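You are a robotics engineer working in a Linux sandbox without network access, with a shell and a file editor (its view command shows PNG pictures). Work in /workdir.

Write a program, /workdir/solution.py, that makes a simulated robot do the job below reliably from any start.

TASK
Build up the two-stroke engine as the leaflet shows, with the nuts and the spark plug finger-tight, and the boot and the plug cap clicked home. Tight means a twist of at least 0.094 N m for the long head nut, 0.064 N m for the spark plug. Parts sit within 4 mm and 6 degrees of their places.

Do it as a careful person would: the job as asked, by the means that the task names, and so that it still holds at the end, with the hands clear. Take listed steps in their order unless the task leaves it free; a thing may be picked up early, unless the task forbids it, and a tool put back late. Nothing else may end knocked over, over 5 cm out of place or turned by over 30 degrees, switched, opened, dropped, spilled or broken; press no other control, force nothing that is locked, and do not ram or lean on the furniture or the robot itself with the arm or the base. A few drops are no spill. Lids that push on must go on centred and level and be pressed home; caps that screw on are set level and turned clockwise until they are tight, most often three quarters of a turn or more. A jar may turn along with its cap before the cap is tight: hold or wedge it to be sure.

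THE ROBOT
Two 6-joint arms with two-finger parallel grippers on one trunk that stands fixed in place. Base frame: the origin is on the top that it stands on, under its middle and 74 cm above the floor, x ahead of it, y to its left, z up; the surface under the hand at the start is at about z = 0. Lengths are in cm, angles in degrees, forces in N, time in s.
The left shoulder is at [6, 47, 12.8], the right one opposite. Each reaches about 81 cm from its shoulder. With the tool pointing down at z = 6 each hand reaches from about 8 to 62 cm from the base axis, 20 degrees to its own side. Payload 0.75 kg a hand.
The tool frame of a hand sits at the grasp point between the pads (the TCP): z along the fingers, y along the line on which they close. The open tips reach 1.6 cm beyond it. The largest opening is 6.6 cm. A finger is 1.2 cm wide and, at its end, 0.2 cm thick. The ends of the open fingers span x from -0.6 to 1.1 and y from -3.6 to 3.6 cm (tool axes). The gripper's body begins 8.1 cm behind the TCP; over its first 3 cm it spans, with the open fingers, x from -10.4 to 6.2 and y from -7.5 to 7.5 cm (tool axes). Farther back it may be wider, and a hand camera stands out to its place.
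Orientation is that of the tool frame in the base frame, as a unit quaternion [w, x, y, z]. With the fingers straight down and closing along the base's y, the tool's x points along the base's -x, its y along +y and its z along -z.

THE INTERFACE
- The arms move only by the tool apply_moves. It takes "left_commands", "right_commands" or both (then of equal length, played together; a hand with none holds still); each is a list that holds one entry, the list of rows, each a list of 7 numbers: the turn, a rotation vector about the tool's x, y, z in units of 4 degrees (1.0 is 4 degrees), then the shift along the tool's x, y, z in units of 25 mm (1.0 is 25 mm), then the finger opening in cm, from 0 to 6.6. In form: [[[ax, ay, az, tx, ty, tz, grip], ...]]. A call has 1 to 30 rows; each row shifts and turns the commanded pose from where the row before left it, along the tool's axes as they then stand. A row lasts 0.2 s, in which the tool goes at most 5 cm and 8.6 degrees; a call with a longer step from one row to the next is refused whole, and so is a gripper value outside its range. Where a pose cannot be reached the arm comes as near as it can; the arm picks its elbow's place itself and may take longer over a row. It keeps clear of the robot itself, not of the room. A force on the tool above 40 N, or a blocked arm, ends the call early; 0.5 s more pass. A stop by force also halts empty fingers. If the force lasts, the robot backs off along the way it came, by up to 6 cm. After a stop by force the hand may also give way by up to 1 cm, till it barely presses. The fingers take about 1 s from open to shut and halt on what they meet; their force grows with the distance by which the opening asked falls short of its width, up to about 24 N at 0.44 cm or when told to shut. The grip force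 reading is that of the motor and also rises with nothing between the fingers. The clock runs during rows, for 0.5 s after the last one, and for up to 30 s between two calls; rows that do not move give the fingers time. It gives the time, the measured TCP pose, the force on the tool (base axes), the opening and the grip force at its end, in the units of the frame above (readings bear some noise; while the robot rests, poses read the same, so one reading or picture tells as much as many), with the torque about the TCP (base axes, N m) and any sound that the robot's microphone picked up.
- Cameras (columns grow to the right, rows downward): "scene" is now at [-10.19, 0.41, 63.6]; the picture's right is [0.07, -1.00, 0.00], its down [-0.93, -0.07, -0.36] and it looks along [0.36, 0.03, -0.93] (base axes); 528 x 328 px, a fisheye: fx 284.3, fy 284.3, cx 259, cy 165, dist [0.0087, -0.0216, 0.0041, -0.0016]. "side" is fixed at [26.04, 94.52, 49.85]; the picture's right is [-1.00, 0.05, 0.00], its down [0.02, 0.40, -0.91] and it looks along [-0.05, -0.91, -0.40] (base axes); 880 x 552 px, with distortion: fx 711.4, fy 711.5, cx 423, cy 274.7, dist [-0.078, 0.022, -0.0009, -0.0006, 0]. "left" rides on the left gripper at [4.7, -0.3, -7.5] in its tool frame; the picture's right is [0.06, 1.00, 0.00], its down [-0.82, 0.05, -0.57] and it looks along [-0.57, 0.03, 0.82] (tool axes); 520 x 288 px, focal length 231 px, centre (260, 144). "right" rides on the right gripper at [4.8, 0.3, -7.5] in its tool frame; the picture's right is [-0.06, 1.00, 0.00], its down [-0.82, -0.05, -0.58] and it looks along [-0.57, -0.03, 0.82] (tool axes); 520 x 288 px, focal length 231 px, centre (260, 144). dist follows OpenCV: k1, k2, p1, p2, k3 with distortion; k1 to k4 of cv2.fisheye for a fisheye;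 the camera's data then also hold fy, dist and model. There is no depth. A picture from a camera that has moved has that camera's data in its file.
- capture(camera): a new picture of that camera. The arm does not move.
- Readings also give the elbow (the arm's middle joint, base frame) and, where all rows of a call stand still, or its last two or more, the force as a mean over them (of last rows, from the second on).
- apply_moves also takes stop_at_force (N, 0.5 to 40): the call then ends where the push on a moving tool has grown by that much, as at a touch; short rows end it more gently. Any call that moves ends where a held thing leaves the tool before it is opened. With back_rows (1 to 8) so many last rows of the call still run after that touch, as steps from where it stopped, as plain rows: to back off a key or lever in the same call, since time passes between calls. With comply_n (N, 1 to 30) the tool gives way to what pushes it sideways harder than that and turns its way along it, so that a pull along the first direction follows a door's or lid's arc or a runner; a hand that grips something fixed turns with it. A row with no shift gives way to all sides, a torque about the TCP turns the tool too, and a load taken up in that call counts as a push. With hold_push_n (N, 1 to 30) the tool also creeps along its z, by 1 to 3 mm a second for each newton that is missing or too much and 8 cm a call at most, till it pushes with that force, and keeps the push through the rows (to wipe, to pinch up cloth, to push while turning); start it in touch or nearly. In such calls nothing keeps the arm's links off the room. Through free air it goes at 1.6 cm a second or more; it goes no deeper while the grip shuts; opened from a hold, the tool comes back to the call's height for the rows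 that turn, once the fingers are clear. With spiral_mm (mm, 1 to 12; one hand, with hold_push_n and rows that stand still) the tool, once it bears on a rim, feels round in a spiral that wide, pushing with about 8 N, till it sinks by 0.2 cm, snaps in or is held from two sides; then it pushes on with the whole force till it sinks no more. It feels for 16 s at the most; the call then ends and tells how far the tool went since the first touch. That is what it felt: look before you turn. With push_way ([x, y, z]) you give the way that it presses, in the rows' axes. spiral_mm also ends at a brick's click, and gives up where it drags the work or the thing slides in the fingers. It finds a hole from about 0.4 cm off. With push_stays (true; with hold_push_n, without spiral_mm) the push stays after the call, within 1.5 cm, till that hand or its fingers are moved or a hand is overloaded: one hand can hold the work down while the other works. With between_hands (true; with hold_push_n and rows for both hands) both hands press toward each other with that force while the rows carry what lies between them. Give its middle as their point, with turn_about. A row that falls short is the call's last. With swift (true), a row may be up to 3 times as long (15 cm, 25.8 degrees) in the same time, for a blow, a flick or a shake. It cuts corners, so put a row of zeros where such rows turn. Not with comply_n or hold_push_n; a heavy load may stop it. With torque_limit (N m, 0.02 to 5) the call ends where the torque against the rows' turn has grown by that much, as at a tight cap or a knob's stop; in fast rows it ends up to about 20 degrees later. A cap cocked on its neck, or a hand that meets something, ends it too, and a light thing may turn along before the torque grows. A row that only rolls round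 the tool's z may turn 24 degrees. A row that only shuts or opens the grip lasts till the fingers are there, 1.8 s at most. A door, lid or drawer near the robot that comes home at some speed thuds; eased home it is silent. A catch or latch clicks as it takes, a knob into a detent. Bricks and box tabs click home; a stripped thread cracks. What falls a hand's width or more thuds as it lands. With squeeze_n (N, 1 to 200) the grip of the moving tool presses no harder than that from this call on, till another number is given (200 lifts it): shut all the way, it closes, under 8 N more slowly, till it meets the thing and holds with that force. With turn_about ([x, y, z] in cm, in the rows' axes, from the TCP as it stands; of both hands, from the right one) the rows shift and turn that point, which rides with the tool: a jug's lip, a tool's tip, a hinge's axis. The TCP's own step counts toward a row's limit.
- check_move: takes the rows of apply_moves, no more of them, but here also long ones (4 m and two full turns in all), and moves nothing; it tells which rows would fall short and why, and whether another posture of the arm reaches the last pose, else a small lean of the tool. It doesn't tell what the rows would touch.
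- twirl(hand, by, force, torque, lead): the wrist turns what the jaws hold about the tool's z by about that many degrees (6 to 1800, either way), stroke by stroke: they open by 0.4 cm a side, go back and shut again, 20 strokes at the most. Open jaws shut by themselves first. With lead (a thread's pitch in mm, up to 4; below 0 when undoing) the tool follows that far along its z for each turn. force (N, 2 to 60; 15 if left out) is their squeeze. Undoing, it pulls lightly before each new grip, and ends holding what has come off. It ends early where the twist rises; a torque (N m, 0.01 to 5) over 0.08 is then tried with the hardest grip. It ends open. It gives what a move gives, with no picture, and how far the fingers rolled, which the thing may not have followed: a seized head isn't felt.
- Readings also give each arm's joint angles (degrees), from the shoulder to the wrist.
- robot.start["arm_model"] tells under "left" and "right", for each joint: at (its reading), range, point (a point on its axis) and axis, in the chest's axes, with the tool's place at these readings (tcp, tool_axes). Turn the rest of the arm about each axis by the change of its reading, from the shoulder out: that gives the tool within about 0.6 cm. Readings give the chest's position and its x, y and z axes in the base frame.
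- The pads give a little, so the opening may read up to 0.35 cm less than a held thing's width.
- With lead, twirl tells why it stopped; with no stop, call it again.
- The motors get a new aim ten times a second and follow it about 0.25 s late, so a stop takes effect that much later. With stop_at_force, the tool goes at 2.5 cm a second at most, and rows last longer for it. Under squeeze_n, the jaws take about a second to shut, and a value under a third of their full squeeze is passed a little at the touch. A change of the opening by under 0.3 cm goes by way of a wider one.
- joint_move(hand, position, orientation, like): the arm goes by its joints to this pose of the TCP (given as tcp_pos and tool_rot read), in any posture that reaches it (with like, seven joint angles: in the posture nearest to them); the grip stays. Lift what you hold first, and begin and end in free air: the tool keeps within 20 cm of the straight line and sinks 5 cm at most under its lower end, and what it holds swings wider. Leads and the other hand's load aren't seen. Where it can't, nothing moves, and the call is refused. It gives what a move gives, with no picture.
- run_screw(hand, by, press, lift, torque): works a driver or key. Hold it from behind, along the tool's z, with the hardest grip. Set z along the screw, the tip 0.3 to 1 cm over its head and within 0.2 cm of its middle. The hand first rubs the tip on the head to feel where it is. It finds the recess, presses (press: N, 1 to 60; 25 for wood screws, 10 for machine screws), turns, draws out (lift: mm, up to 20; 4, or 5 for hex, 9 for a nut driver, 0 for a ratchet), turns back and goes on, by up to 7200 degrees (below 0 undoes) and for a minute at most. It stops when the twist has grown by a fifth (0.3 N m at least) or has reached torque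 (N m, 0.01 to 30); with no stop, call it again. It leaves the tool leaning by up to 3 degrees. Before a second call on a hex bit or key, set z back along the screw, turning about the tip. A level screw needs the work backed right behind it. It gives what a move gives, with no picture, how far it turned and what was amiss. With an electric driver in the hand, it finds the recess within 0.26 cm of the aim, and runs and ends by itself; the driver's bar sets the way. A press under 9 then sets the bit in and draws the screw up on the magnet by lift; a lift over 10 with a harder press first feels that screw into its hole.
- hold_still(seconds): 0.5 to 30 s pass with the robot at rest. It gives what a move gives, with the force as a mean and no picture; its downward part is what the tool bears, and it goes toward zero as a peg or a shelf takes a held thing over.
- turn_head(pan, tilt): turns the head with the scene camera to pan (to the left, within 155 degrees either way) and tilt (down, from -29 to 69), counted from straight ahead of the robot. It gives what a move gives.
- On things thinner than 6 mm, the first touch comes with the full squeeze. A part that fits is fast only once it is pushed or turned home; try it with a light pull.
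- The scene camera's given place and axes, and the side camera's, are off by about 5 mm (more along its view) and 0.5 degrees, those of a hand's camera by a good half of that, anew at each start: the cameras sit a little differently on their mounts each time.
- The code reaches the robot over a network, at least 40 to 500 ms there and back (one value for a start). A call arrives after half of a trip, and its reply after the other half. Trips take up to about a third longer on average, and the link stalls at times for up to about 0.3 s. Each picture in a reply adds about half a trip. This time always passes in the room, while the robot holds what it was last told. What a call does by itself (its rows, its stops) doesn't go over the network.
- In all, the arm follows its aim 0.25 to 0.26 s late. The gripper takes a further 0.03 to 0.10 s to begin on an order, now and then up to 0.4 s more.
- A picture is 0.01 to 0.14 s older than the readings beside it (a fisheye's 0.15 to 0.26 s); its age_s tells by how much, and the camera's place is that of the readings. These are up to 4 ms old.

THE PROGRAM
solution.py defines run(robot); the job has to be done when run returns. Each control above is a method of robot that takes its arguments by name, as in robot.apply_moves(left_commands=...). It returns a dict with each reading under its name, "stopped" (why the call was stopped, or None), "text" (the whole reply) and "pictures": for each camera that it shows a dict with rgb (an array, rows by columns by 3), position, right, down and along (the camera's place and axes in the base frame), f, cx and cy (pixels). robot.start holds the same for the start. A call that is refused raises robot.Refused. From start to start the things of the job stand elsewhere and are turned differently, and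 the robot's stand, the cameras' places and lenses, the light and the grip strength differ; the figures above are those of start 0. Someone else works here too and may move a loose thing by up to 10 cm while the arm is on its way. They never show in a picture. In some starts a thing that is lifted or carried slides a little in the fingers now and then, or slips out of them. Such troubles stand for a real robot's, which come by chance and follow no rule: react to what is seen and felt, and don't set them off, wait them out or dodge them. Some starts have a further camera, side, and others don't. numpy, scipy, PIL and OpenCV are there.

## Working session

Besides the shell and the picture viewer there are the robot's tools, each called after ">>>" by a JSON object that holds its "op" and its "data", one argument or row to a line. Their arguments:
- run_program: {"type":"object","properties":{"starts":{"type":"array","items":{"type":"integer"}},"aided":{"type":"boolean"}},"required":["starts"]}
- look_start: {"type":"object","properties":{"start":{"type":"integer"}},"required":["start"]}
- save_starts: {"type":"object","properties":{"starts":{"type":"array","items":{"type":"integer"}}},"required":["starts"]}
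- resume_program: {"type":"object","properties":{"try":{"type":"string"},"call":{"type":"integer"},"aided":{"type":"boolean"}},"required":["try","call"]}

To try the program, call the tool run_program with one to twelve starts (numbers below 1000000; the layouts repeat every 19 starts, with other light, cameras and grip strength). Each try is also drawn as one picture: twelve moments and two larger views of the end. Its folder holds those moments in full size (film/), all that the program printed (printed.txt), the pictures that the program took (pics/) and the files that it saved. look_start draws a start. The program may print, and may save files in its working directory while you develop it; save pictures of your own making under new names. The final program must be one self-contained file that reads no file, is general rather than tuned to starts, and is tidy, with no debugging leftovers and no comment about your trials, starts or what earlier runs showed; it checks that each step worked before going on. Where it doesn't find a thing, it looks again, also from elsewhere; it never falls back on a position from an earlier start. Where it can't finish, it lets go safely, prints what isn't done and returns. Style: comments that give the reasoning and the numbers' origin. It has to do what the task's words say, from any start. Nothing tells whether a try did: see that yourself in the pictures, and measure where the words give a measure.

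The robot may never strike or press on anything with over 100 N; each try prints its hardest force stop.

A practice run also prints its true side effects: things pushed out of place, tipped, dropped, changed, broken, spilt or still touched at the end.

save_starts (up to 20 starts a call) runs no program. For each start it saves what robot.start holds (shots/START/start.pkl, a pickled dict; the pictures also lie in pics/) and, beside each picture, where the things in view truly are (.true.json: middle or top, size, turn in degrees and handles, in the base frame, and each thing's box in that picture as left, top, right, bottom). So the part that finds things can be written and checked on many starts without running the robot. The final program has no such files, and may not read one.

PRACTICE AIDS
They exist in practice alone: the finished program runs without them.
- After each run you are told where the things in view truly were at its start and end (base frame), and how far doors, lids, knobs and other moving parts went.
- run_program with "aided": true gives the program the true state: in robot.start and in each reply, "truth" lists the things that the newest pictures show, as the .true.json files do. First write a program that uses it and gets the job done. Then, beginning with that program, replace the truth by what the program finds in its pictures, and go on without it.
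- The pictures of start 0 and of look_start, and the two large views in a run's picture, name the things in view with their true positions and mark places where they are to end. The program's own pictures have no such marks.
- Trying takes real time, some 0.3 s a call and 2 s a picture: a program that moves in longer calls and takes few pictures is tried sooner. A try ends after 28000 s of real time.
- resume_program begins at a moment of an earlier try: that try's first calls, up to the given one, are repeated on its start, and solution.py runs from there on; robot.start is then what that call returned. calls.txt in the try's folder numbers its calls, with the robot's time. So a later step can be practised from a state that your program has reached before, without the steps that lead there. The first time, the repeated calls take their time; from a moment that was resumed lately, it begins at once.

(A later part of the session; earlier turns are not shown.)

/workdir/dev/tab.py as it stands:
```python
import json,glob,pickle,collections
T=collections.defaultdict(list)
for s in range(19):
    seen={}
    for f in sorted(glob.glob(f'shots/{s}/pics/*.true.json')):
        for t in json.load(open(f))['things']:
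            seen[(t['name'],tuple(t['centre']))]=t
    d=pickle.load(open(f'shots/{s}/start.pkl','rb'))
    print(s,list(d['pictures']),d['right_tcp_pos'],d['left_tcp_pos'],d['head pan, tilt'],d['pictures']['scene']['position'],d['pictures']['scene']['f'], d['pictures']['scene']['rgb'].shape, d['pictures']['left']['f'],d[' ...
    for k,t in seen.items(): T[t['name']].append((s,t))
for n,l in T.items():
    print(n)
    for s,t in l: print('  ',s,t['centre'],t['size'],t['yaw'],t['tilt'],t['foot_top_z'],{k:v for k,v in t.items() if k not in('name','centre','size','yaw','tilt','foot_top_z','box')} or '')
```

View /workdir/dev/m0.png

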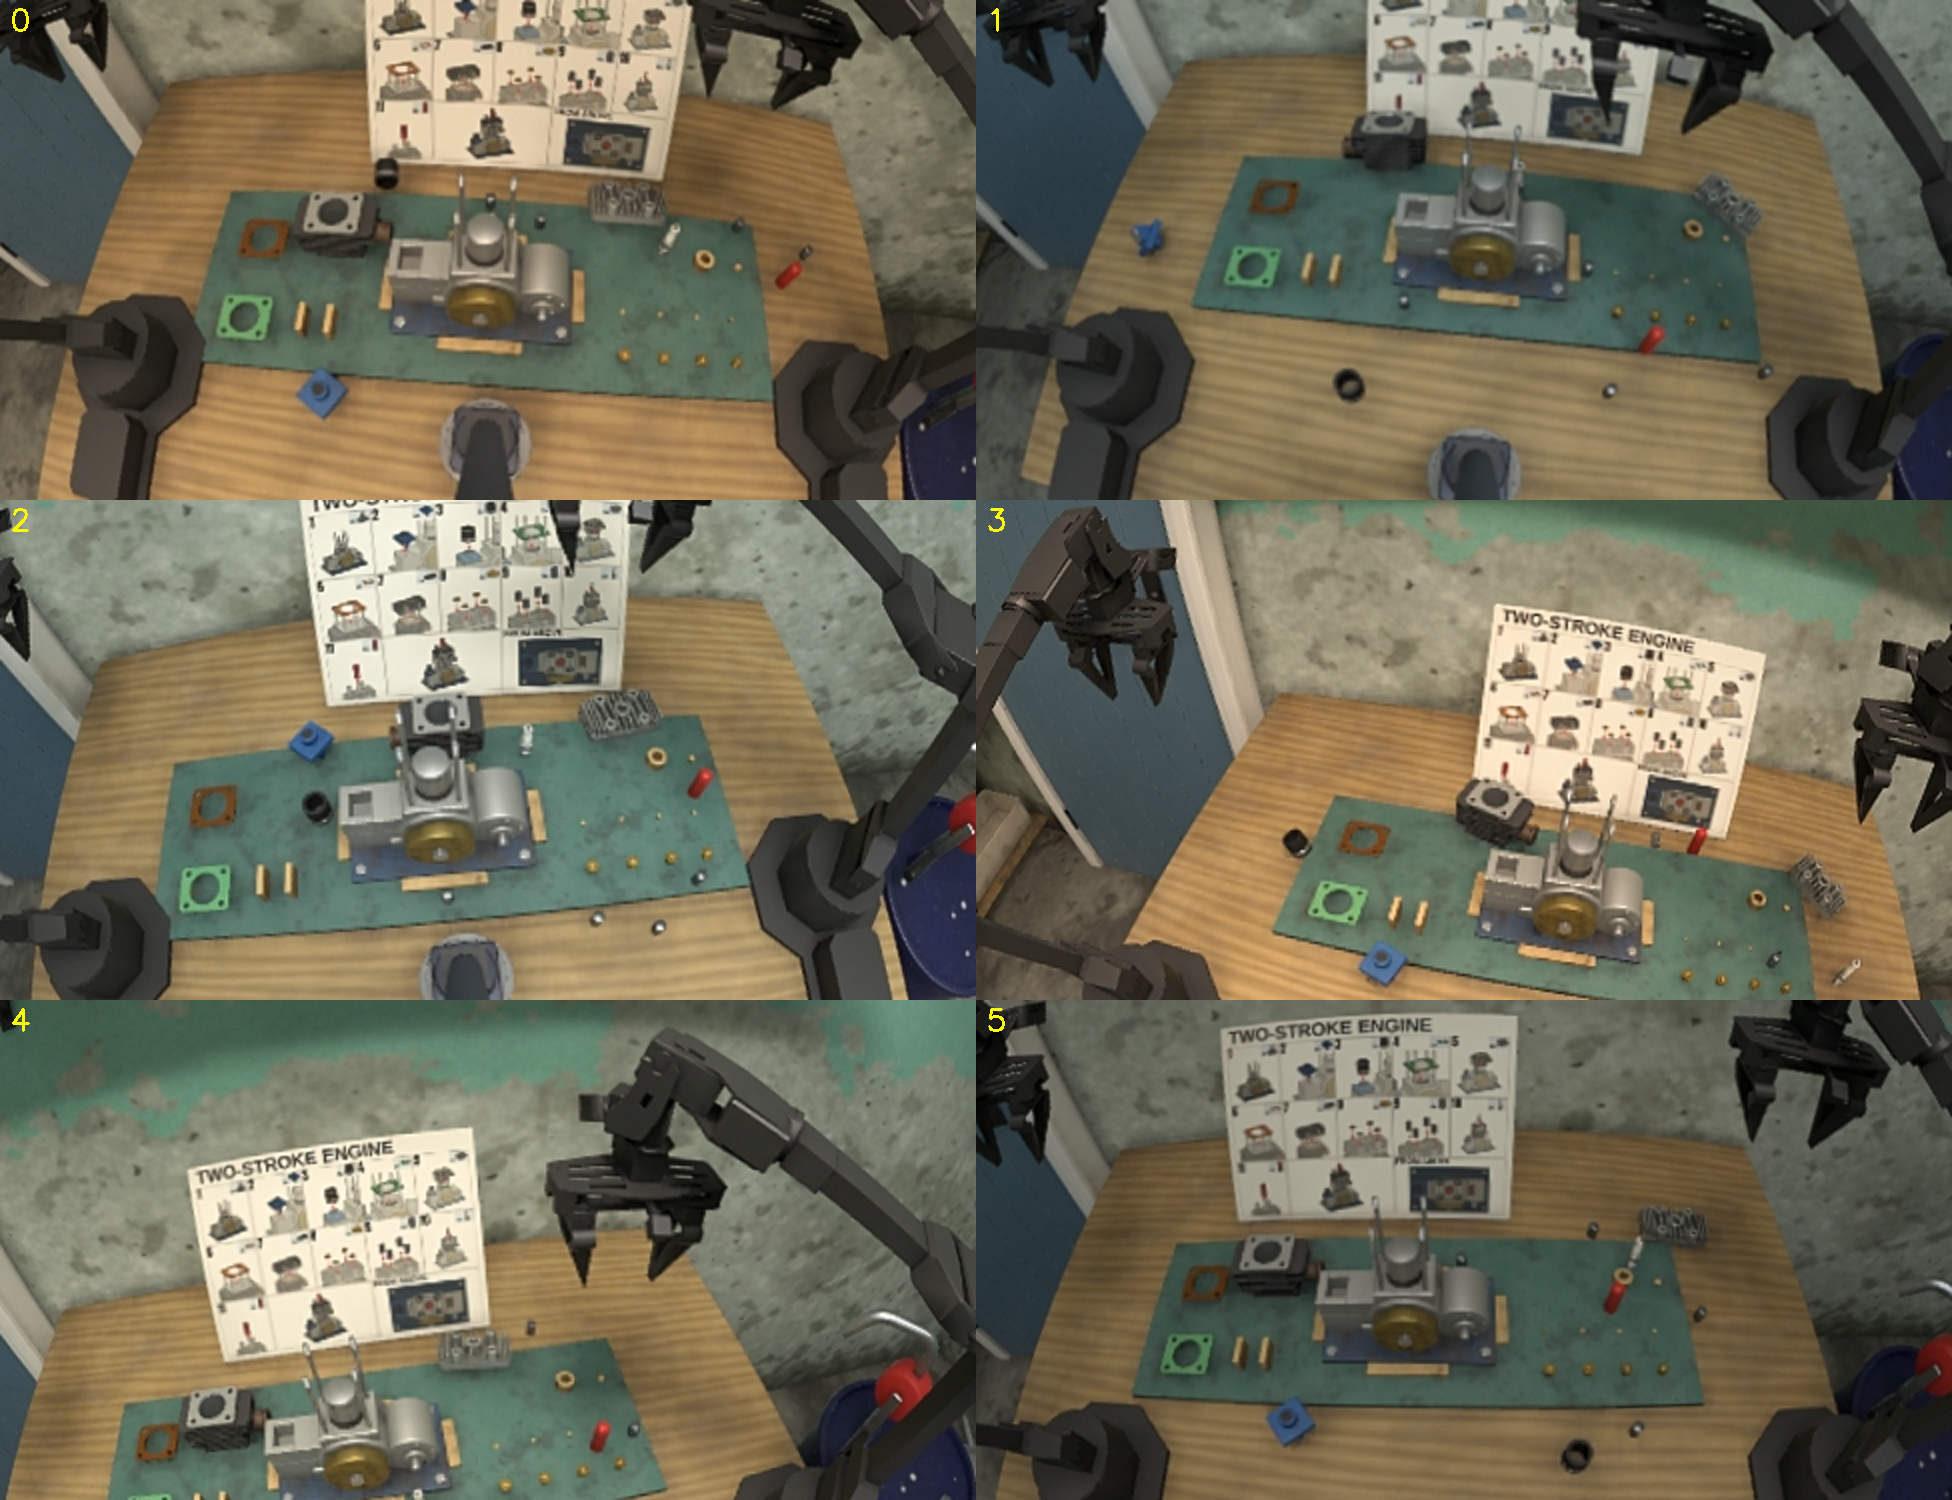

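```bash
cd /workdir; cat > dev/cam.py <<'E'
import numpy as np, cv2, json
class Cam:
    def __init__(s,p):
        s.p=np.array(p['position'],float); R=np.array([p['right'],p['down'],p['along']],float).T
        u,_,vt=np.linalg.svd(R); s.R=u@vt
        s.f=p['f']; s.fy=p.get('fy',p['f']); s.cx=p['cx']; s.cy=p['cy']; s.model=p.get('model'); s.dist=np.array(p.get('dist',[0,0,0,0]),float)
        s.K=np.array([[s.f,0,s.cx],[0,s.fy,s.cy],[0,0,1.]])
    def proj(s,P):
        Q=(np.atleast_2d(P)-s.p)@s.R
        if s.model=='fisheye':
            r=np.hypot(Q[:,0],Q[:,1]); th=np.arctan2(r,Q[:,2]); k=s.dist
            td=th*(1+k[0]*th**2+k[1]*th**4+k[2]*th**6+k[3]*th**8); sc=td/np.maximum(r,1e-9)
            return np.c_[s.f*Q[:,0]*sc+s.cx,s.fy*Q[:,1]*sc+s.cy]
        if s.model=='radial':
            return cv2.projectPoints(Q,np.zeros(3),np.zeros(3),s.K,s.dist)[0][:,0]
        return np.c_[s.f*Q[:,0]/Q[:,2]+s.cx,s.fy*Q[:,1]/Q[:,2]+s.cy]
    def ray(s,uv):
        uv=np.atleast_2d(np.array(uv,float))
        if s.model=='fisheye': n=cv2.fisheye.undistortPoints(uv[:,None],s.K,s.dist)[:,0]
        elif s.model=='radial': n=cv2.undistortPoints(uv[:,None],s.K,s.dist)[:,0]
        else: n=(uv-[s.cx,s.cy])/[s.f,s.fy]
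        d=np.c_[n,np.ones(len(n))]@s.R.T
        return d/np.linalg.norm(d,axis=1)[:,None]
    def onz(s,uv,z):
        d=s.ray(uv); return s.p+d*((z-s.p[2])/d[:,2])[:,None]
def tri(obs):
    A=np.zeros((3,3));b=np.zeros(3)
    for c,uv in obs:
        d=c.ray(uv)[0];M=np.eye(3)-np.outer(d,d);A+=M;b+=M@c.p
    return np.linalg.solve(A,b)
E
python3 -c "
import sys; sys.path.insert(0,'dev')
from cam import *; import pickle
d=pickle.load(open('shots/0/start.pkl','rb')); c={k:Cam(v) for k,v in d['pictures'].items()}
print(c['scene'].onz([[203.5,81],[357,90]],0))
print(c['side'].onz([[288,396]],0))
print(c['scene'].onz([[135,96],[398,102],[406,200],[117,181]],0.9))
d=pickle.load(open('shots/5/start.pkl','rb')); c={k:Cam(v) for k,v in d['pictures'].items()}
print(c['scene'].onz([[(1238-976)/2+20,220/2],[(1508-976)/2+20,218/2]],0))
for uv in [[(1222-976)/2+20,17/2],[(1517-976)/2+20,15/2]]:
  for z in (20,22,24,26): print(c['scene'].onz(uv,z))
"
```

```text
[[ 38.92380132  19.74051164   0.        ]
 [ 39.5558717  -24.29093543   0.        ]]
[[38.93521548 18.53431041  0.        ]]
[[ 32.84037704  39.2584978    0.9       ]
 [ 36.52103401 -36.62906558   0.9       ]
 [  7.41881062 -34.93395488   0.9       ]
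 [  7.25192048  37.59881651   0.9       ]]
[[48.42589044 35.22127044  0.        ]
 [48.28798366 -7.42629133  0.        ]]
[[80.19467989 42.01016095 20.        ]]
[[76.21274631 40.14119901 22.        ]]
[[72.23081273 38.27223708 24.        ]]
[[68.24887915 36.40327515 26.        ]]
[[75.3544396  -8.99790928 20.        ]]
[[71.58825107 -8.59327771 22.        ]]
[[67.82206255 -8.18864614 24.        ]]
[[64.05587402 -7.78401457 26.        ]]
```

```bash
cd /workdir; cat > dev/lib0.py <<'E'
import numpy as np, pickle, cv2
from scipy.spatial.transform import Rotation as Rot
DOWN=np.diag([-1.,1,-1])
def q2R(q): return Rot.from_quat([q[1],q[2],q[3],q[0]]).as_matrix()
def Rz(a): return Rot.from_euler('z',a,degrees=True).as_matrix()
def Ry(a): return Rot.from_euler('y',a,degrees=True).as_matrix()
def Rx(a): return Rot.from_euler('x',a,degrees=True).as_matrix()
LOG=[]
class Arm:
    def __init__(s,robot,h):
        s.r=robot;s.h=h;s.last=robot.start
        s.p=np.array(robot.start[h+'_tcp_pos']);s.R=q2R(robot.start[h+'_tool_rot']);s.g=6.6
    def pose(s): return np.array(s.last[s.h+'_tcp_pos']),q2R(s.last[s.h+'_tool_rot'])
    def rows(s,p,R,g=None,step=3.,rstep=7.,hold=2):
        p=np.array(p,float); g=s.g if g is None else g
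        rv=Rot.from_matrix(s.R.T@R).as_rotvec(degrees=True)
        n=max(1,int(np.ceil(max(np.linalg.norm(p-s.p)/step,np.linalg.norm(rv)/rstep))))
        rows=[];Rc=s.R
        for i in range(n):
            rows.append([*(rv/n/4),*(Rc.T@(p-s.p)/n/2.5),g]);Rc=Rc@Rot.from_rotvec(rv/n,degrees=True).as_matrix()
        rows+= [[0]*6+[g]]*hold
        s.p,s.R,s.g=p,R,g
        return [[float(v) for v in r] for r in rows]
    def go(s,p,R=None,g=None,step=3.,rstep=7.,hold=2,**kw):
        R=s.R if R is None else R
        rows=s.rows(p,R,g,step,rstep,hold)
        for i in range(0,len(rows),30):
            s.last=s.r.apply_moves(**{s.h+'_commands':[rows[i:i+30]]},**kw)
        P,Q=s.pose()
        print(s.h,'t',s.last['clock'],'cmd',s.p.round(2),'err',(P-s.p).round(2),Rot.from_matrix(Q@s.R.T).as_rotvec(degrees=True).round(2),'F',s.last[s.h+'_wrist_force'],'g',s.last[s.h+'_grip_width'],s.last[s.h+'_grasp_force'],s.last['stopped'],list(s.last.get('pictures',{})))
        return s.last
    def snap(s,cam=None,tag=''):
        r=s.r.capture(camera=cam or s.h); LOG.append((tag,cam or s.h,r)); return r
def dump(n='log.pkl'): pickle.dump(LOG,open(n,'wb'))
E
cat > dev/e1.py <<'E'
def run(robot):
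    a=Arm(robot,'right'); l=Arm(robot,'left')
    print([m for m in dir(robot) if not m.startswith('_')])
    r=a.go(a.p+[0,0,2],DOWN); print(r['text']); print(r.keys())
    up=np.array([0.62,0,0.78]); n=np.array([-0.78,0,0.62])
    R=Ry(-17)@DOWN
    for arm,ys in((a,(-18,-10,-2)),(l,(14,6))):
      for y in ys:
        for t in (25,16.5,8):
            c=np.array([39,y,0])+up*t+n*14
            p=c-R@np.array([4.7,0,-7.5])
            if t==25: arm.go([min(p[0],arm.p[0]),arm.p[1],33],R); arm.go([35,y,33])
            arm.go(p,R); r=arm.snap(tag=f'{y} {t}')
      arm.go([33,arm.p[1],33]); arm.go([28,-30 if arm is a else 35,33],DOWN)
    print(r['text']); print(r.keys())
    dump()
E
cat dev/lib0.py dev/e1.py > solution.py
```

```text
(no output)
```

>>> {"op": "run_program", "data": {
  "starts": [6],
  "aided": true
}}

```text
start 6: the program ran to its end; ended at 65 s after 45 calls; force stops 0; side effects: none; picture: runs/003_start6/film.png
truly, at the start (base frame, cm): green base gasket middle [28.5, 36.5, 2.0], turned -90.0 degrees; finned cylinder barrel middle [37.7, 25.8, 4.2], turned 18.0 degrees; copper head gasket middle [40.0, 36.5, 2.0], turned -90.0 degrees; cylinder head middle [19.3, -25.3, 2.0], turned 126.0 degrees; thick head washer middle [27.0, -11.0, 2.0], turned -90.0 degrees; thick head washer middle [27.0, -16.0, 2.0], turned -90.0 degrees; thick head washer middle [27.0, -21.0, 2.0], turned -90.0 degrees; thick head washer middle [27.0, -26.0, 2.0], turned -90.0 degrees; reed valve block middle [26.7, 48.8, 2.1], turned -173.0 degrees; long head nut middle [44.0, -39.8, 1.2], turned 154.0 degrees; long head nut middle [50.7, -1.5, 1.2], turned 70.0 degrees; long head nut middle [32.7, -12.5, 2.1], turned 52.0 degrees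; long head nut middle [48.1, -15.0, 2.1], turned 89.0 degrees; spark plug middle [46.6, -1.1, 4.3], turned 76.0 degrees; red plug cap middle [51.9, -32.6, 2.7], turned -1.0 degrees; rubber inlet boot middle [24.1, 16.1, 2.5], turned -158.0 degrees
truly, at the end (base frame, cm): green base gasket middle [28.5, 36.5, 2.0], turned -90.0 degrees; finned cylinder barrel middle [37.6, 25.8, 4.2], turned 18.0 degrees; copper head gasket middle [40.0, 36.5, 2.0], turned -90.0 degrees; cylinder head middle [19.3, -25.3, 2.0], turned 126.0 degrees; thick head washer middle [27.0, -11.0, 2.0], turned -90.0 degrees; thick head washer middle [27.0, -16.0, 2.0], turned -90.0 degrees; thick head washer middle [27.0, -21.0, 2.0], turned -90.0 degrees; thick head washer middle [27.0, -26.0, 2.0], turned -90.0 degrees; reed valve block middle [26.7, 48.8, 2.1], turned -173.0 degrees; long head nut middle [44.0, -39.8, 1.2], turned 154.0 degrees; long head nut middle [50.7, -1.5, 1.2], turned 70.0 degrees; long head nut middle [32.7, -12.5, 2.1], turned 52.0 degrees; long head nut middle [48.1, -15.0, 2.1], turned 89.0 degrees; spark plug middle [46.6, -1.1, 4.3], turned 76.0 degrees; red plug cap middle [51.9, -32.6, 2.7], turned -1.0 degrees; rubber inlet boot middle [24.1, 16.1, 2.5], turned -158.0 degrees
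  15.75] err [ 0.12  0.05 -1.05] [-0.7   1.02  0.01] F [11.6, 13.0, 2.4] g 6.62 0.0 None []
right t 22.5 cmd [ 39.73 -10.     9.12] err [ 0.22  0.02 -0.82] [-0.79  0.67 -0.12] F [10.0, 11.1, -1.2] g 6.62 0.0 None []
right t 25.1 cmd [ 39.73 -10.    33.  ] err [ 0.05 -0.05 -0.61] [-0.29  0.45 -0.39] F [-5.5, -7.4, -4.7] g 6.62 0.1 None []
right t 26.1 cmd [35. -2. 33.] err [ 4.35 -7.71 -0.46] [-0.13  0.2   0.1 ] F [-4.3, -6.3, -1.1] g 6.62 0.1 None []
right t 27.2 cmd [50.27 -2.   22.38] err [-7.58 -7.63  7.38] [-0.31  0.32 -0.28] F [-4.1, -5.1, -0.4] g 6.62 0.1 None []
right t 29.3 cmd [45.   -2.   15.75] err [-7.33 -7.54  6.66] [-0.81  0.56 -0.01] F [9.8, 12.1, 4.6] g 6.62 0.0 None []
right t 31.3 cmd [39.73 -2.    9.12] err [-7.35 -7.57  6.78] [-0.7   0.45  0.01] F [7.9, 11.6, 1.1] g 6.62 0.0 None []
right t 34.1 cmd [33. -2. 33.] err [-7.11 -7.84  6.13] [-0.16 -0.25 -0.49] F [-2.5, -9.3, -9.2] g 6.62 0.1 None []
right t 37.2 cmd [ 28. -30.  33.] err [-7.27 -7.75  6.  ] [ 0.92 -0.69 -0.23] F [2.8, 4.9, 7.6] g 6.62 0.0 None []
left t 39.0 cmd [30.02 47.   33.  ] err [ 0.15 -0.07  0.06] [-0.08  0.2  -0.24] F [4.4, -0.9, 6.1] g 6.6 0.0 None []
left t 42.5 cmd [35. 14. 33.] err [ 0.04  0.09 -0.3 ] [ 0.96  0.2  -0.2 ] F [-6.1, 9.0, -7.9] g 6.6 0.0 None []
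left t 45.0 cmd [50.27 14.   22.38] err [ 0.   -0.05 -0.4 ] [0.92 0.43 0.02] F [-14.2, 11.6, -7.1] g 6.6 0.0 None []
left t 47.0 cmd [45.   14.   15.75] err [ 0.33  0.02 -1.18] [ 1.39  0.9  -0.02] F [10.2, -10.5, 1.1] g 6.6 0.0 None []
left t 49.0 cmd [39.73 14.    9.12] err [ 1.6   0.92 -0.14] [ 0.08 -0.38  2.56] F [15.2, -10.0, 2.6] g 6.6 0.0 None []
left t 52.0 cmd [39.73 14.   33.  ] err [ 0.1   0.01 -0.25] [0.78 0.2  0.23] F [-8.1, 12.3, -10.9] g 6.6 0.0 None []
left t 53.5 cmd [35.  6. 33.] err [ 1.13  1.81 -0.32] [ 0.99 -0.02 -0.43] F [-3.0, 5.7, -2.3] g 6.6 0.0 None []
left t 55.0 cmd [50.27  6.   22.38] err [-7.8   1.99  5.63] [1.02 0.09 0.15] F [-2.3, 2.8, 0.0] g 6.6 0.0 None []
left t 57.0 cmd [45.    6.   15.75] err [-6.58  2.15  5.66] [ 0.06 -0.95  1.17] F [13.8, -14.5, 9.1] g 6.6 0.0 None []
left t 59.0 cmd [39.73  6.    9.12] err [-3.32  3.36  7.98] [-2.98 -4.11  5.23] F [24.2, -13.4, 16.4] g 6.6 0.5 None []
left t 61.9 cmd [33.  6. 33.] err [-7.7   1.97  4.6 ] [ 0.92 -0.38  0.02] F [-1.1, 5.1, -4.5] g 6.6 0.0 None []
left t 65.0 cmd [28. 35. 33.] err [-7.67  1.95  4.98] [ 0.11 -0.8   0.  ] F [2.4, -2.7, 5.7] g 6.6 0.0 None []
taken
dict_keys(['stopped', 'text', 'taken', 'truth', 'pictures'])
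```

```bash
cd /workdir; ls -R runs/003_start6 | head -80; head -c 3500 runs/003_start6/printed.txt; head -20 runs/003_start6/calls.txt | cut -c1-250
```

```text
runs/003_start6:
calls.txt
film
film.png
log.pkl
pics
printed.txt
solution.py

runs/003_start6/film:
00_0s.png
01_7s.png
02_14s.png
03_21s.png
04_26s.png
05_31s.png
06_37s.png
07_43s.png
08_49s.png
09_55s.png
10_62s.png
11_65s.png

runs/003_start6/pics:
000_left.json
000_left.png
000_right.json
000_right.png
000_scene.json
000_scene.png
000_side.json
000_side.png
006_right.json
006_right.png
008_right.json
008_right.png
010_right.json
010_right.png
015_right.json
015_right.png
018_right.json
018_right.png
020_right.json
020_right.png
025_right.json
025_right.png
027_right.json
027_right.png
030_right.json
030_right.png
038_left.json
038_left.png
040_left.json
040_left.png
043_left.json
043_left.png
048_left.json
048_left.png
050_left.json
050_left.png
052_left.json
052_left.png
['Refused', 'start']
right t 1.4 cmd [ 29.98 -18.85  33.52] err [-0.1  -0.15  0.  ] [-0.23  0.    0.  ] F [-6.5, -9.8, -10.0] g 6.62 0.0 None []
clock: 1.4
left_tcp_pos: [30.05, 47.04, 32.43]
left_tool_rot: [-0.008, 0.003, 1.0, 0.003]
left_wrist_force: [1.5, 0.5, 1.8]
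left_mean force: [1.17, 0.83, 1.12]
left_ft_torque: [-0.06, 0.09, -0.06]
left_grip_width: 6.6
left_grasp_force: 0.1
left_joint angles: [0.1, -19.1, 0.0, 91.0, -0.3, 109.0, -0.3]
left_elbow: [1.94, 46.99, 43.08]
right_tcp_pos: [29.88, -19.0, 33.52]
right_tool_rot: [0.0, 0.0, 1.0, -0.002]
right_wrist_force: [-6.5, -9.8, -10.0]
right_mean force: [-6.92, -8.6, -9.42]
right_ft_torque: [0.05, -0.11, 0.11]
right_grip_width: 6.62
right_grasp_force: 0.0
right_joint angles: [49.6, 6.1, 0.0, 61.3, -0.1, 112.7, 49.5]
right_elbow: [11.79, -39.86, 42.05]
right joints allow a turn about the tool's z of: [120.0, -220.0]
chest position: [-0.0, -0.01, 12.8]
chest axes: [[1.0, 0.0, 0.0], [0.0, 1.0, 0.0], [0.0, 0.0, 1.0]]
head pan, tilt: [13.2, 67.0]
dict_keys(['stopped', 'text', 'clock', 'left_tcp_pos', 'left_tool_rot', 'left_wrist_force', 'left_mean force', 'left_ft_torque', 'left_grip_width', 'left_grasp_force', 'left_joint angles', 'left_elbow', 'right_tcp_pos', 'right_tool_rot', 'right_wrist_force', 'right_mean force', 'right_ft_torque', 'right_grip_width', 'right_grasp_force', 'right_joint angles', 'right_elbow', "right joints allow a turn about the tool's z of", 'chest position', 'chest axes', 'head pan, tilt', 'truth', 'pictures'])
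right t 3.0 cmd [ 29.98 -18.85  33.  ] err [ 0.18  0.19 -0.19] [-0.32  0.32 -0.16] F [7.7, 8.4, 7.5] g 6.62 0.0 None []
right t 4.5 cmd [ 35. -18.  33.] err [-0.23 -0.03 -0.1 ] [-0.1   0.09 -0.13] F [-8.6, -8.7, -9.2] g 6.62 0.1 None []
right t 7.0 cmd [ 50.27 -18.    22.38] err [-0.25 -0.06 -0.27] [-0.08  0.56 -0.24] F [-12.8, -9.0, -5.8] g 6.62 0.0 None []
right t 9.1 cmd [ 45.   -18.    15.75] err [ 0.17  0.06 -0.75] [-0.34  0.9  -0.05] F [11.3, 8.2, 0.3] g 6.62 0.1 None []
right t 11.1 cmd [ 39.73 -18.     9.12] err [ 0.15  0.06 -0.51] [-0.32  0.56 -0.16] F [8.0, 7.5, -1.1] g 6.62 0.0 None []
right t 14.1 cmd [ 39.73 -18.    33.  ] err [-0.15 -0.11 -0.15] [ 0.03  0.45 -0.23] F [-9.5, -9.8, -10.0] g 6.62 0.0 None []
right t 16.0 cmd [ 35. -10.  33.] err [-0.2  -0.07 -0.02] [-0.26  0.2   0.19] F [-7.6, -13.7, -11.7] g 6.62 0.1 None []
right t 18.5 cmd [ 50.27 -10.    22.38] err [-0.19  0.   -0.2 ] [-0.21  0.45 -0.15] F [-8.2, -7.4, -3.3] g 6.62 0.0 None []
right t 20.6 cmd [ 45.   -10.    15.75] err [ 0.12  0.05 -1.05] [-0.7   1.02  0.01] F [11.6, 13.0, 2.4] g 6.62 0.0 None []
right t 22.5 cmd [ 39.73 -10.     9.12] err [ 0.22  0.02 -0.82] [-0.79  0.67 -0.12] F [10.0, 11.1, -1.2] g 6.62 0.0 None []
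right t 25.1 cmd [ 39.73 -10.    33.  ] err [ 0.05 -0.05 -0.61] [-0.29  0.45 -0.39] F [-5.5, -7.4, -4.7] g 6.62 0.1 None []
right t 26.1 cmd [35. -2. 33.] err [ 4.35 -7.71 -0.46] [-0.13  0.2   0.1 ] F [-4.3, -6.3, -1.1] g 6.62 0.1 None []
right t 27.2 cmd [50.27 -2.   22.38] err [-7.58 -7.63  7.38] [-0.31  0.32 -0.28] F [-4.1, -5.1, -0.4] g 6.62 0.1 None []
right t 29.3 cmd [45.   -2.   15.75] err [-7.33 -7.54  6.66] [-0.81  0.56 -0.01] F [9.8, 12.1, 4.6] g 6.62 0.0 None []
right t 31.3 cmd [39.73 -2.    9.12] err [-7.35 -7.57  6.78] [-0.7   0.45  0.01] F [7.9, 11.6, 1.1] g 6.62 0.0 None []
right t 34.1 cmd [33. -2. 33.] err [-7.11 -7.84  6.13] [-0.16 -0.25 -0.49] F [-2.5, -9.3, -9.2] g 6.62 0.1 None []
right t 37.2 cmd [ 28. -30.  33.] err [-7.27 -7.75  6.  ] 1 1.4 s apply_moves
2 3.0 s apply_moves
3 4.5 s apply_moves
4 7.0 s apply_moves
5 7.3 s capture
6 9.1 s apply_moves
7 9.3 s capture
8 11.1 s apply_moves
9 11.3 s capture
10 14.1 s apply_moves
11 16.0 s apply_moves
12 18.5 s apply_moves
13 18.7 s capture
14 20.6 s apply_moves
15 20.8 s capture
16 22.5 s apply_moves
17 22.7 s capture
18 25.1 s apply_moves
19 26.1 s apply_moves
20 27.2 s apply_moves
```

```bash
cd /workdir; python3 -c "
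import cv2,numpy as np
r='runs/003_start6/pics/'
def L(n): return cv2.resize(cv2.imread(r+n+'.png')[::-1,::-1],None,fx=1.8,fy=1.8,interpolation=cv2.INTER_CUBIC)
cv2.imwrite('dev/v.png',np.hstack([np.vstack([L('038_left'),L('040_left'),L('043_left')]),np.vstack([L('015_right'),L('018_right'),L('020_right')])]))
"
```

```text
(no output)
```

View /workdir/dev/v.png

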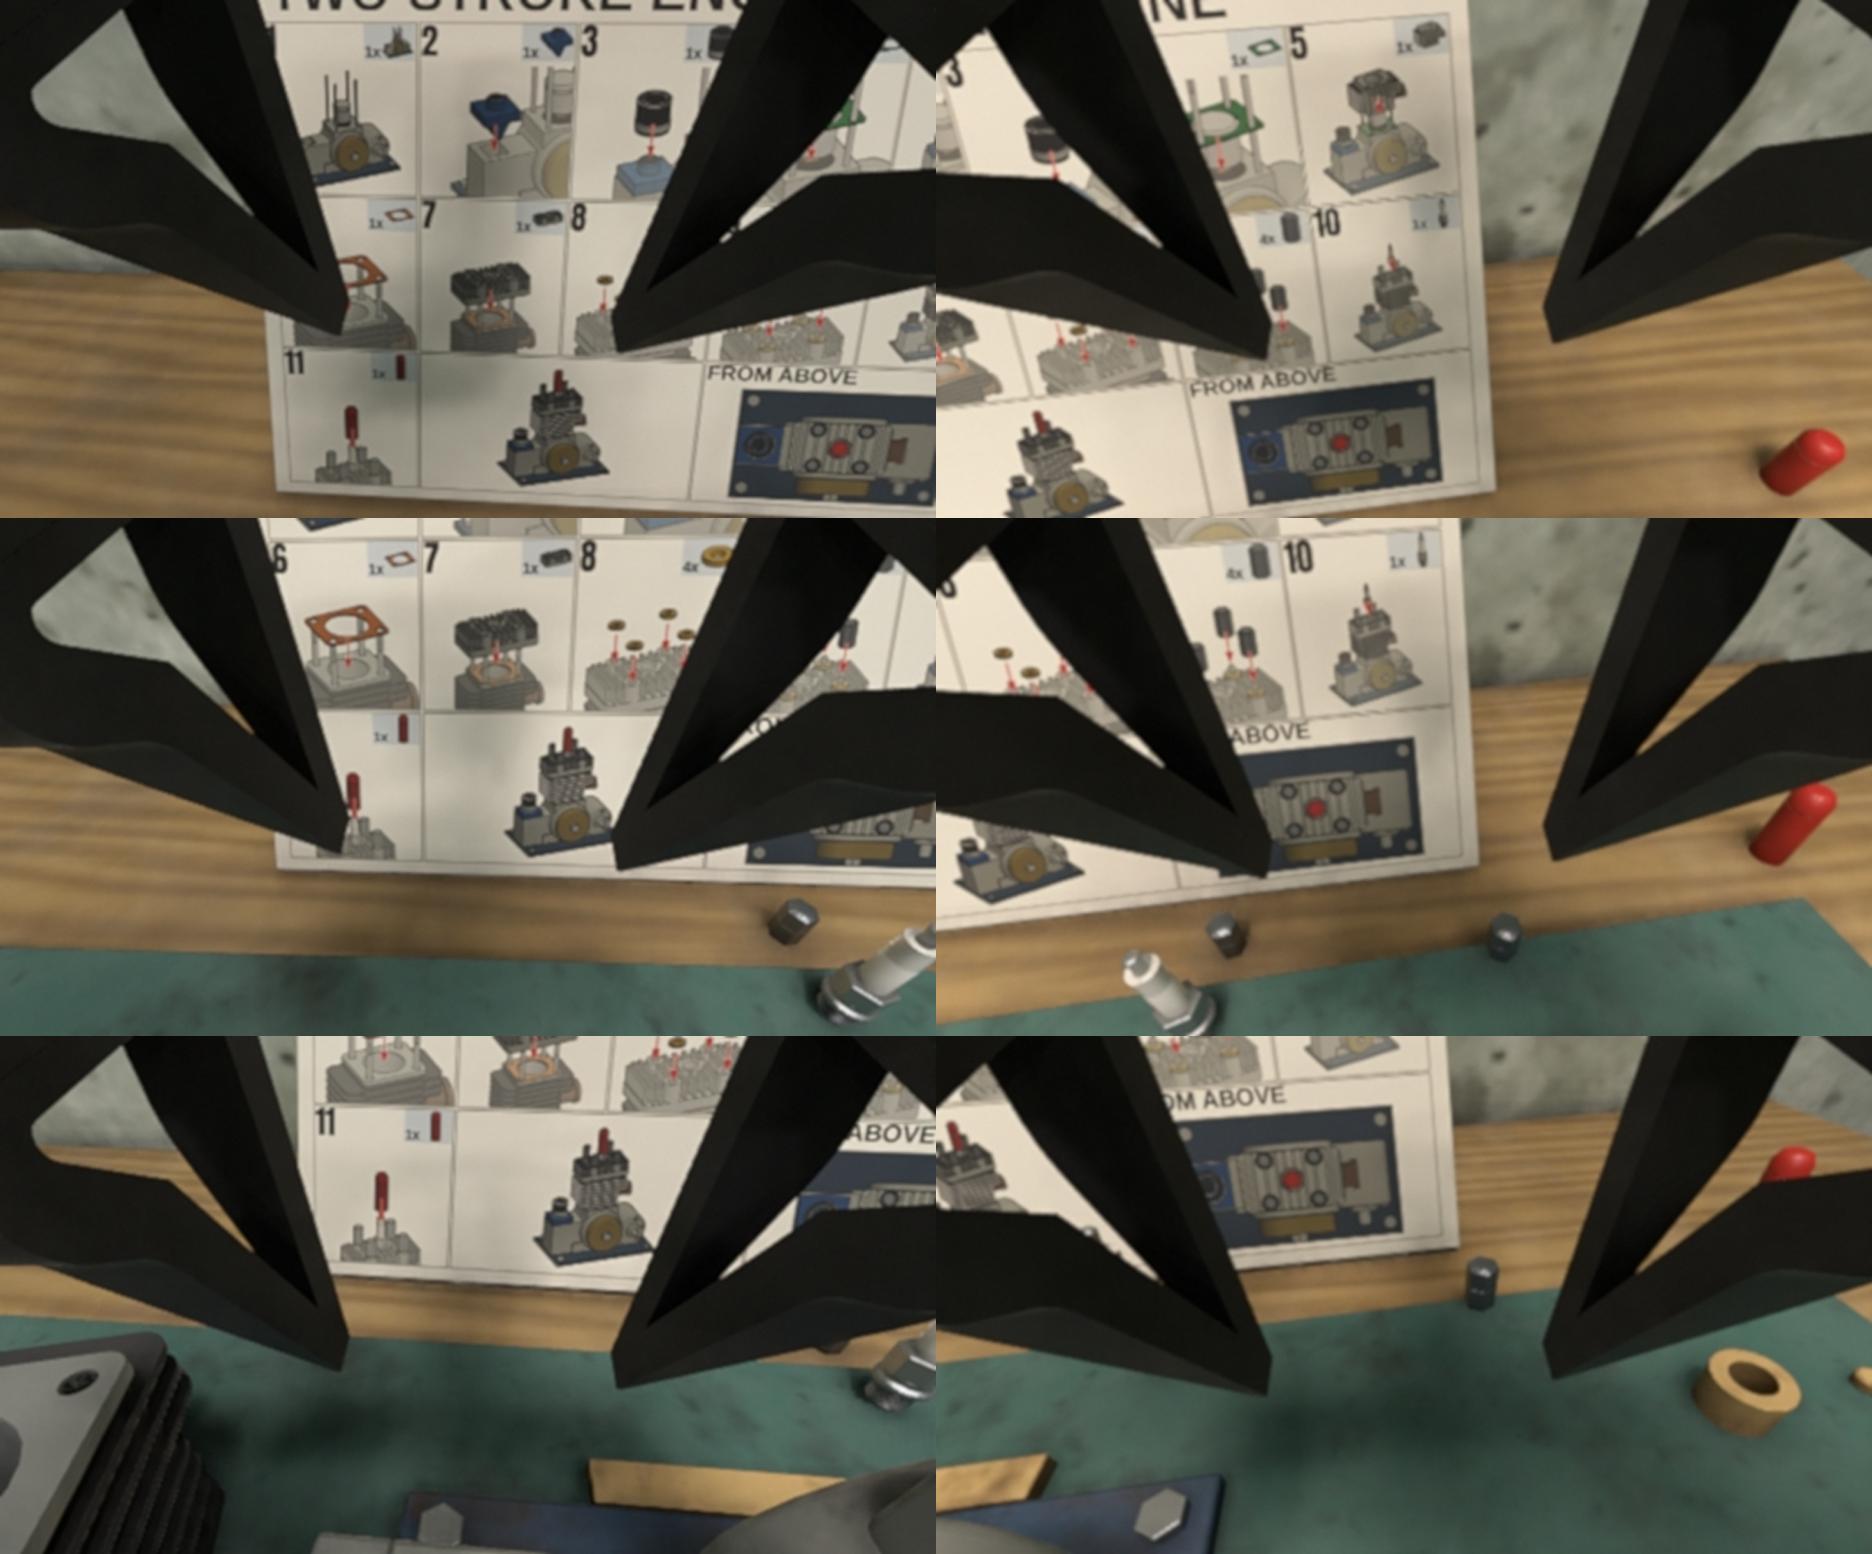

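```bash
cd /workdir
cat >> dev/lib0.py <<'E'
L1,L2,L3,BEND=30.594,30.0,20.0,11.31
def ik(h,p,R):
    """joint angles in right-arm sign convention"""
    sh=np.array([6,47. if h=='left' else -47.,12.8]); w=np.array(p)-R[:,2]*L3-sh
    q0=np.degrees(np.arctan2(w[1],w[0])); r=np.hypot(w[0],w[1]); d=np.hypot(r,w[2])
    if d>L1+L2-0.15: return None
    a=np.degrees(np.arctan2(r,w[2])); b=np.degrees(np.arccos((L1**2+d*d-L2**2)/(2*L1*d))); c=np.degrees(np.arccos((L2**2+d*d-L1**2)/(2*L2*d)))
    q1=a-b-BEND; q3=a+c-q1
    M=(Rz(q0)@Ry(q1+q3)).T@R
    q5=np.degrees(np.arccos(M[2,2])); q4=np.degrees(np.arctan2(M[1,2],M[0,2]))
    N=(Rz(q4)@Ry(q5)).T@M; q6=np.degrees(np.arctan2(N[1,0],N[0,0]))
    q=np.array([q0,q1,q3,q4,q5,q6])
    if not(-104<q1<70 and 2<q3<178 and q5<126 and abs(q4)<175 and abs(q6)<175): return None
    return q
CAMP=np.array([4.75,0,-7.5]); CAMA=34.9
def look(target,az,tilt,dist,up=8.):
    """tool pose: camera looks toward azimuth az, tool leaning forward by tilt; target up deg toward tool z from the optical axis"""
    R=Rz(az)@Ry(-tilt)@DOWN
    a=np.radians(CAMA-up); d=R@np.array([-np.sin(a),0,np.cos(a)])
    return np.array(target)-d*dist-R@CAMP,R
E
cat > dev/t.py <<'E'
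exec(open('dev/lib0.py').read())
import sys; sys.path.insert(0,'dev')
from cam import *
d=pickle.load(open('shots/0/start.pkl','rb'))
for h in('left','right'): print(ik(h,d[h+'_tcp_pos'],q2R(d[h+'_tool_rot'])).round(1),d[h+'_joint angles'])
c={k:Cam(v) for k,v in d['pictures'].items()}
im=d['pictures']['side']['rgb'][150:400,340:540,::-1]
a=cv2.resize(im,None,fx=4,fy=4,interpolation=cv2.INTER_CUBIC)
im=d['pictures']['scene']['rgb'][70:195,200:325,::-1]
b=cv2.resize(im,None,fx=8,fy=8,interpolation=cv2.INTER_CUBIC)
cv2.imwrite('dev/v.png',np.hstack([a,b]))
E
python3 dev/t.py
```

```text
[ 2.00e-01 -1.92e+01  9.12e+01 -1.00e-01  1.09e+02  3.00e-01] [-0.2, -19.1, 0.0, 91.1, 0.1, 109.0, -0.3]
[ 4.900e+01 -1.500e+00  7.480e+01  1.000e-01  1.078e+02  4.870e+01] [49.0, -1.4, 0.0, 74.8, 0.1, 107.8, 48.7]
```

View /workdir/dev/v.png

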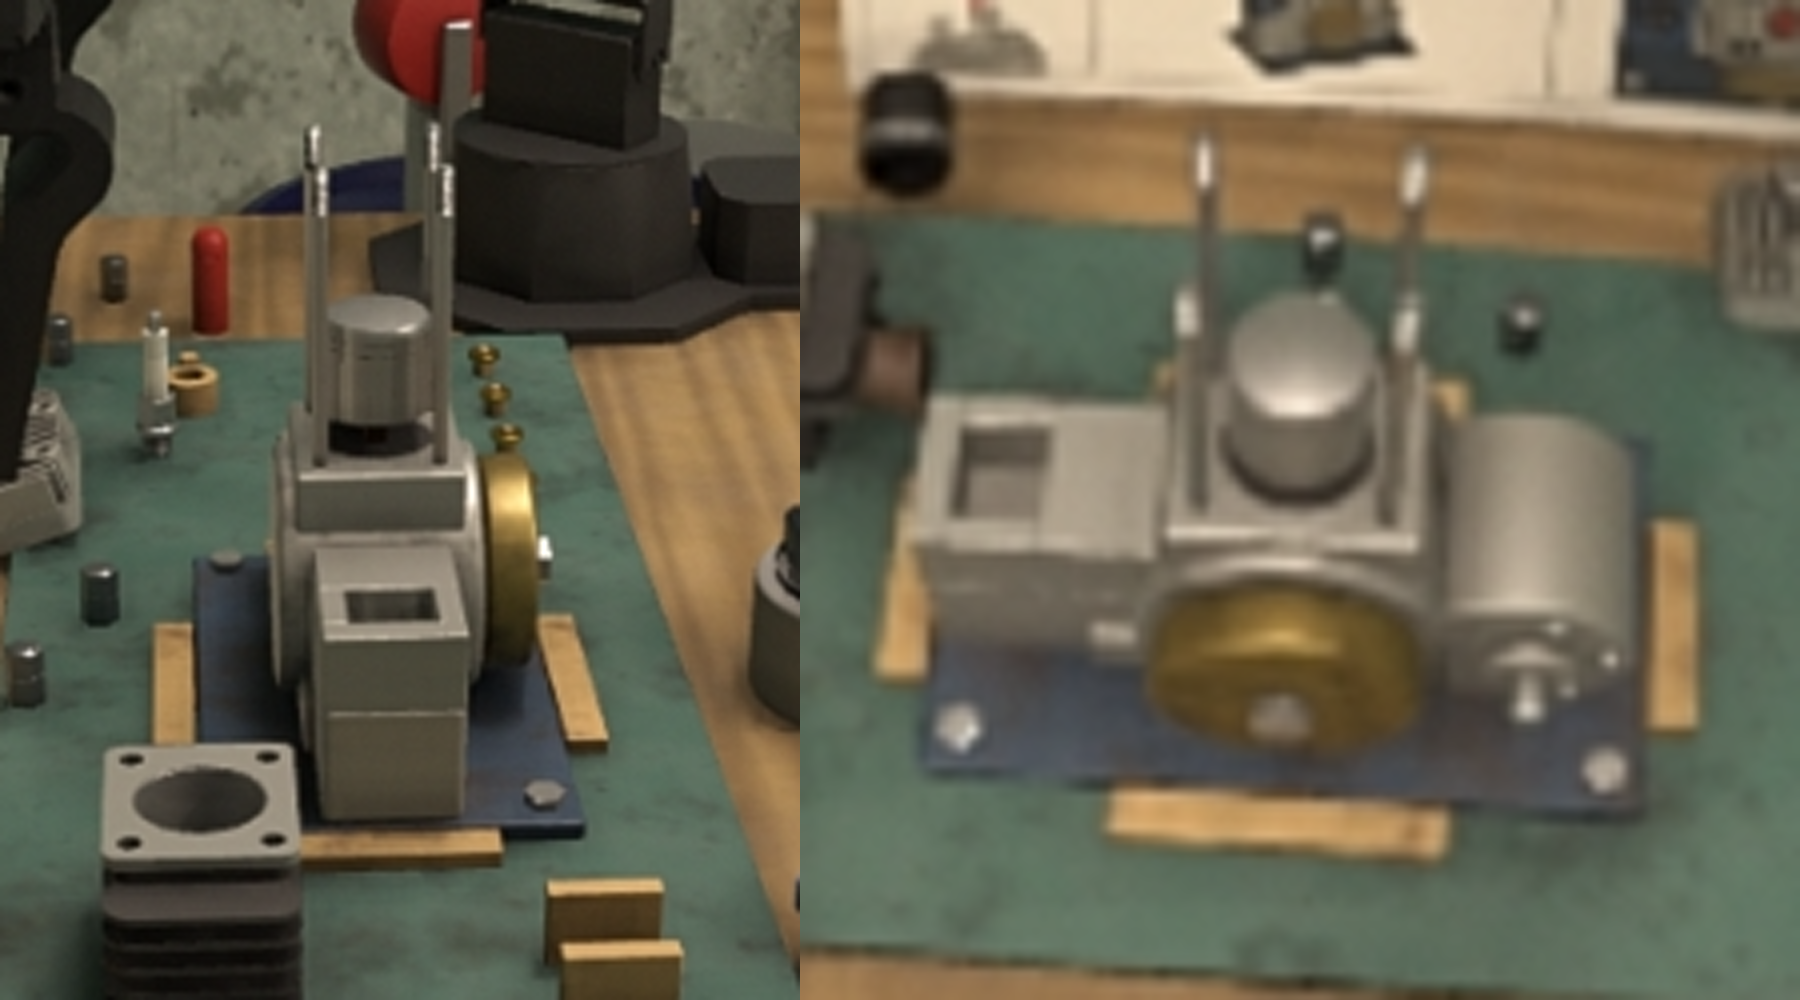

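```bash
cd /workdir; cat > dev/t.py <<'E'
exec(open('dev/lib0.py').read())
import sys; sys.path.insert(0,'dev')
from cam import *
d=pickle.load(open('shots/0/start.pkl','rb'))
c={k:Cam(v) for k,v in d['pictures'].items()}
S=lambda x,y:(c['side'],[340+(x+.5)/4-.5,150+(y+.5)/4-.5]); C=lambda x,y:(c['scene'],[200+(x-800+.5)/8-.5,70+(y+.5)/8-.5])
for n,o in dict(s1=[S(320,168),C(1203,138)],s2=[S(312,127),C(1415,150)],s3=[S(446,165),C(1185,290)],s4=[S(433,125),C(1407,305)],pist=[S(379,318),C(1303,355)],deck=[S(464,475),C(1170,540)],inl=[S(468,632),C(918,542)],pk=[S(440,620),C(953,515)],pk2=[S(348,592),C(1052,428)],plate=[S(585,826),C(921,765)]).items(): print(n,tri(o).round(2))
E
python3 dev/t.py
```

```text
s1 [21.43  4.25 21.79]
s2 [21.47 -0.58 21.77]
s3 [17.22  4.27 21.83]
s4 [17.23 -0.59 21.78]
pist [19.36  1.8  15.66]
deck [16.5   4.98 10.97]
inl [17.1  12.1   8.56]
pk [17.95 11.24  8.59]
pk2 [20.85  8.83  8.54]
plate [13.16 12.55  1.48]
```

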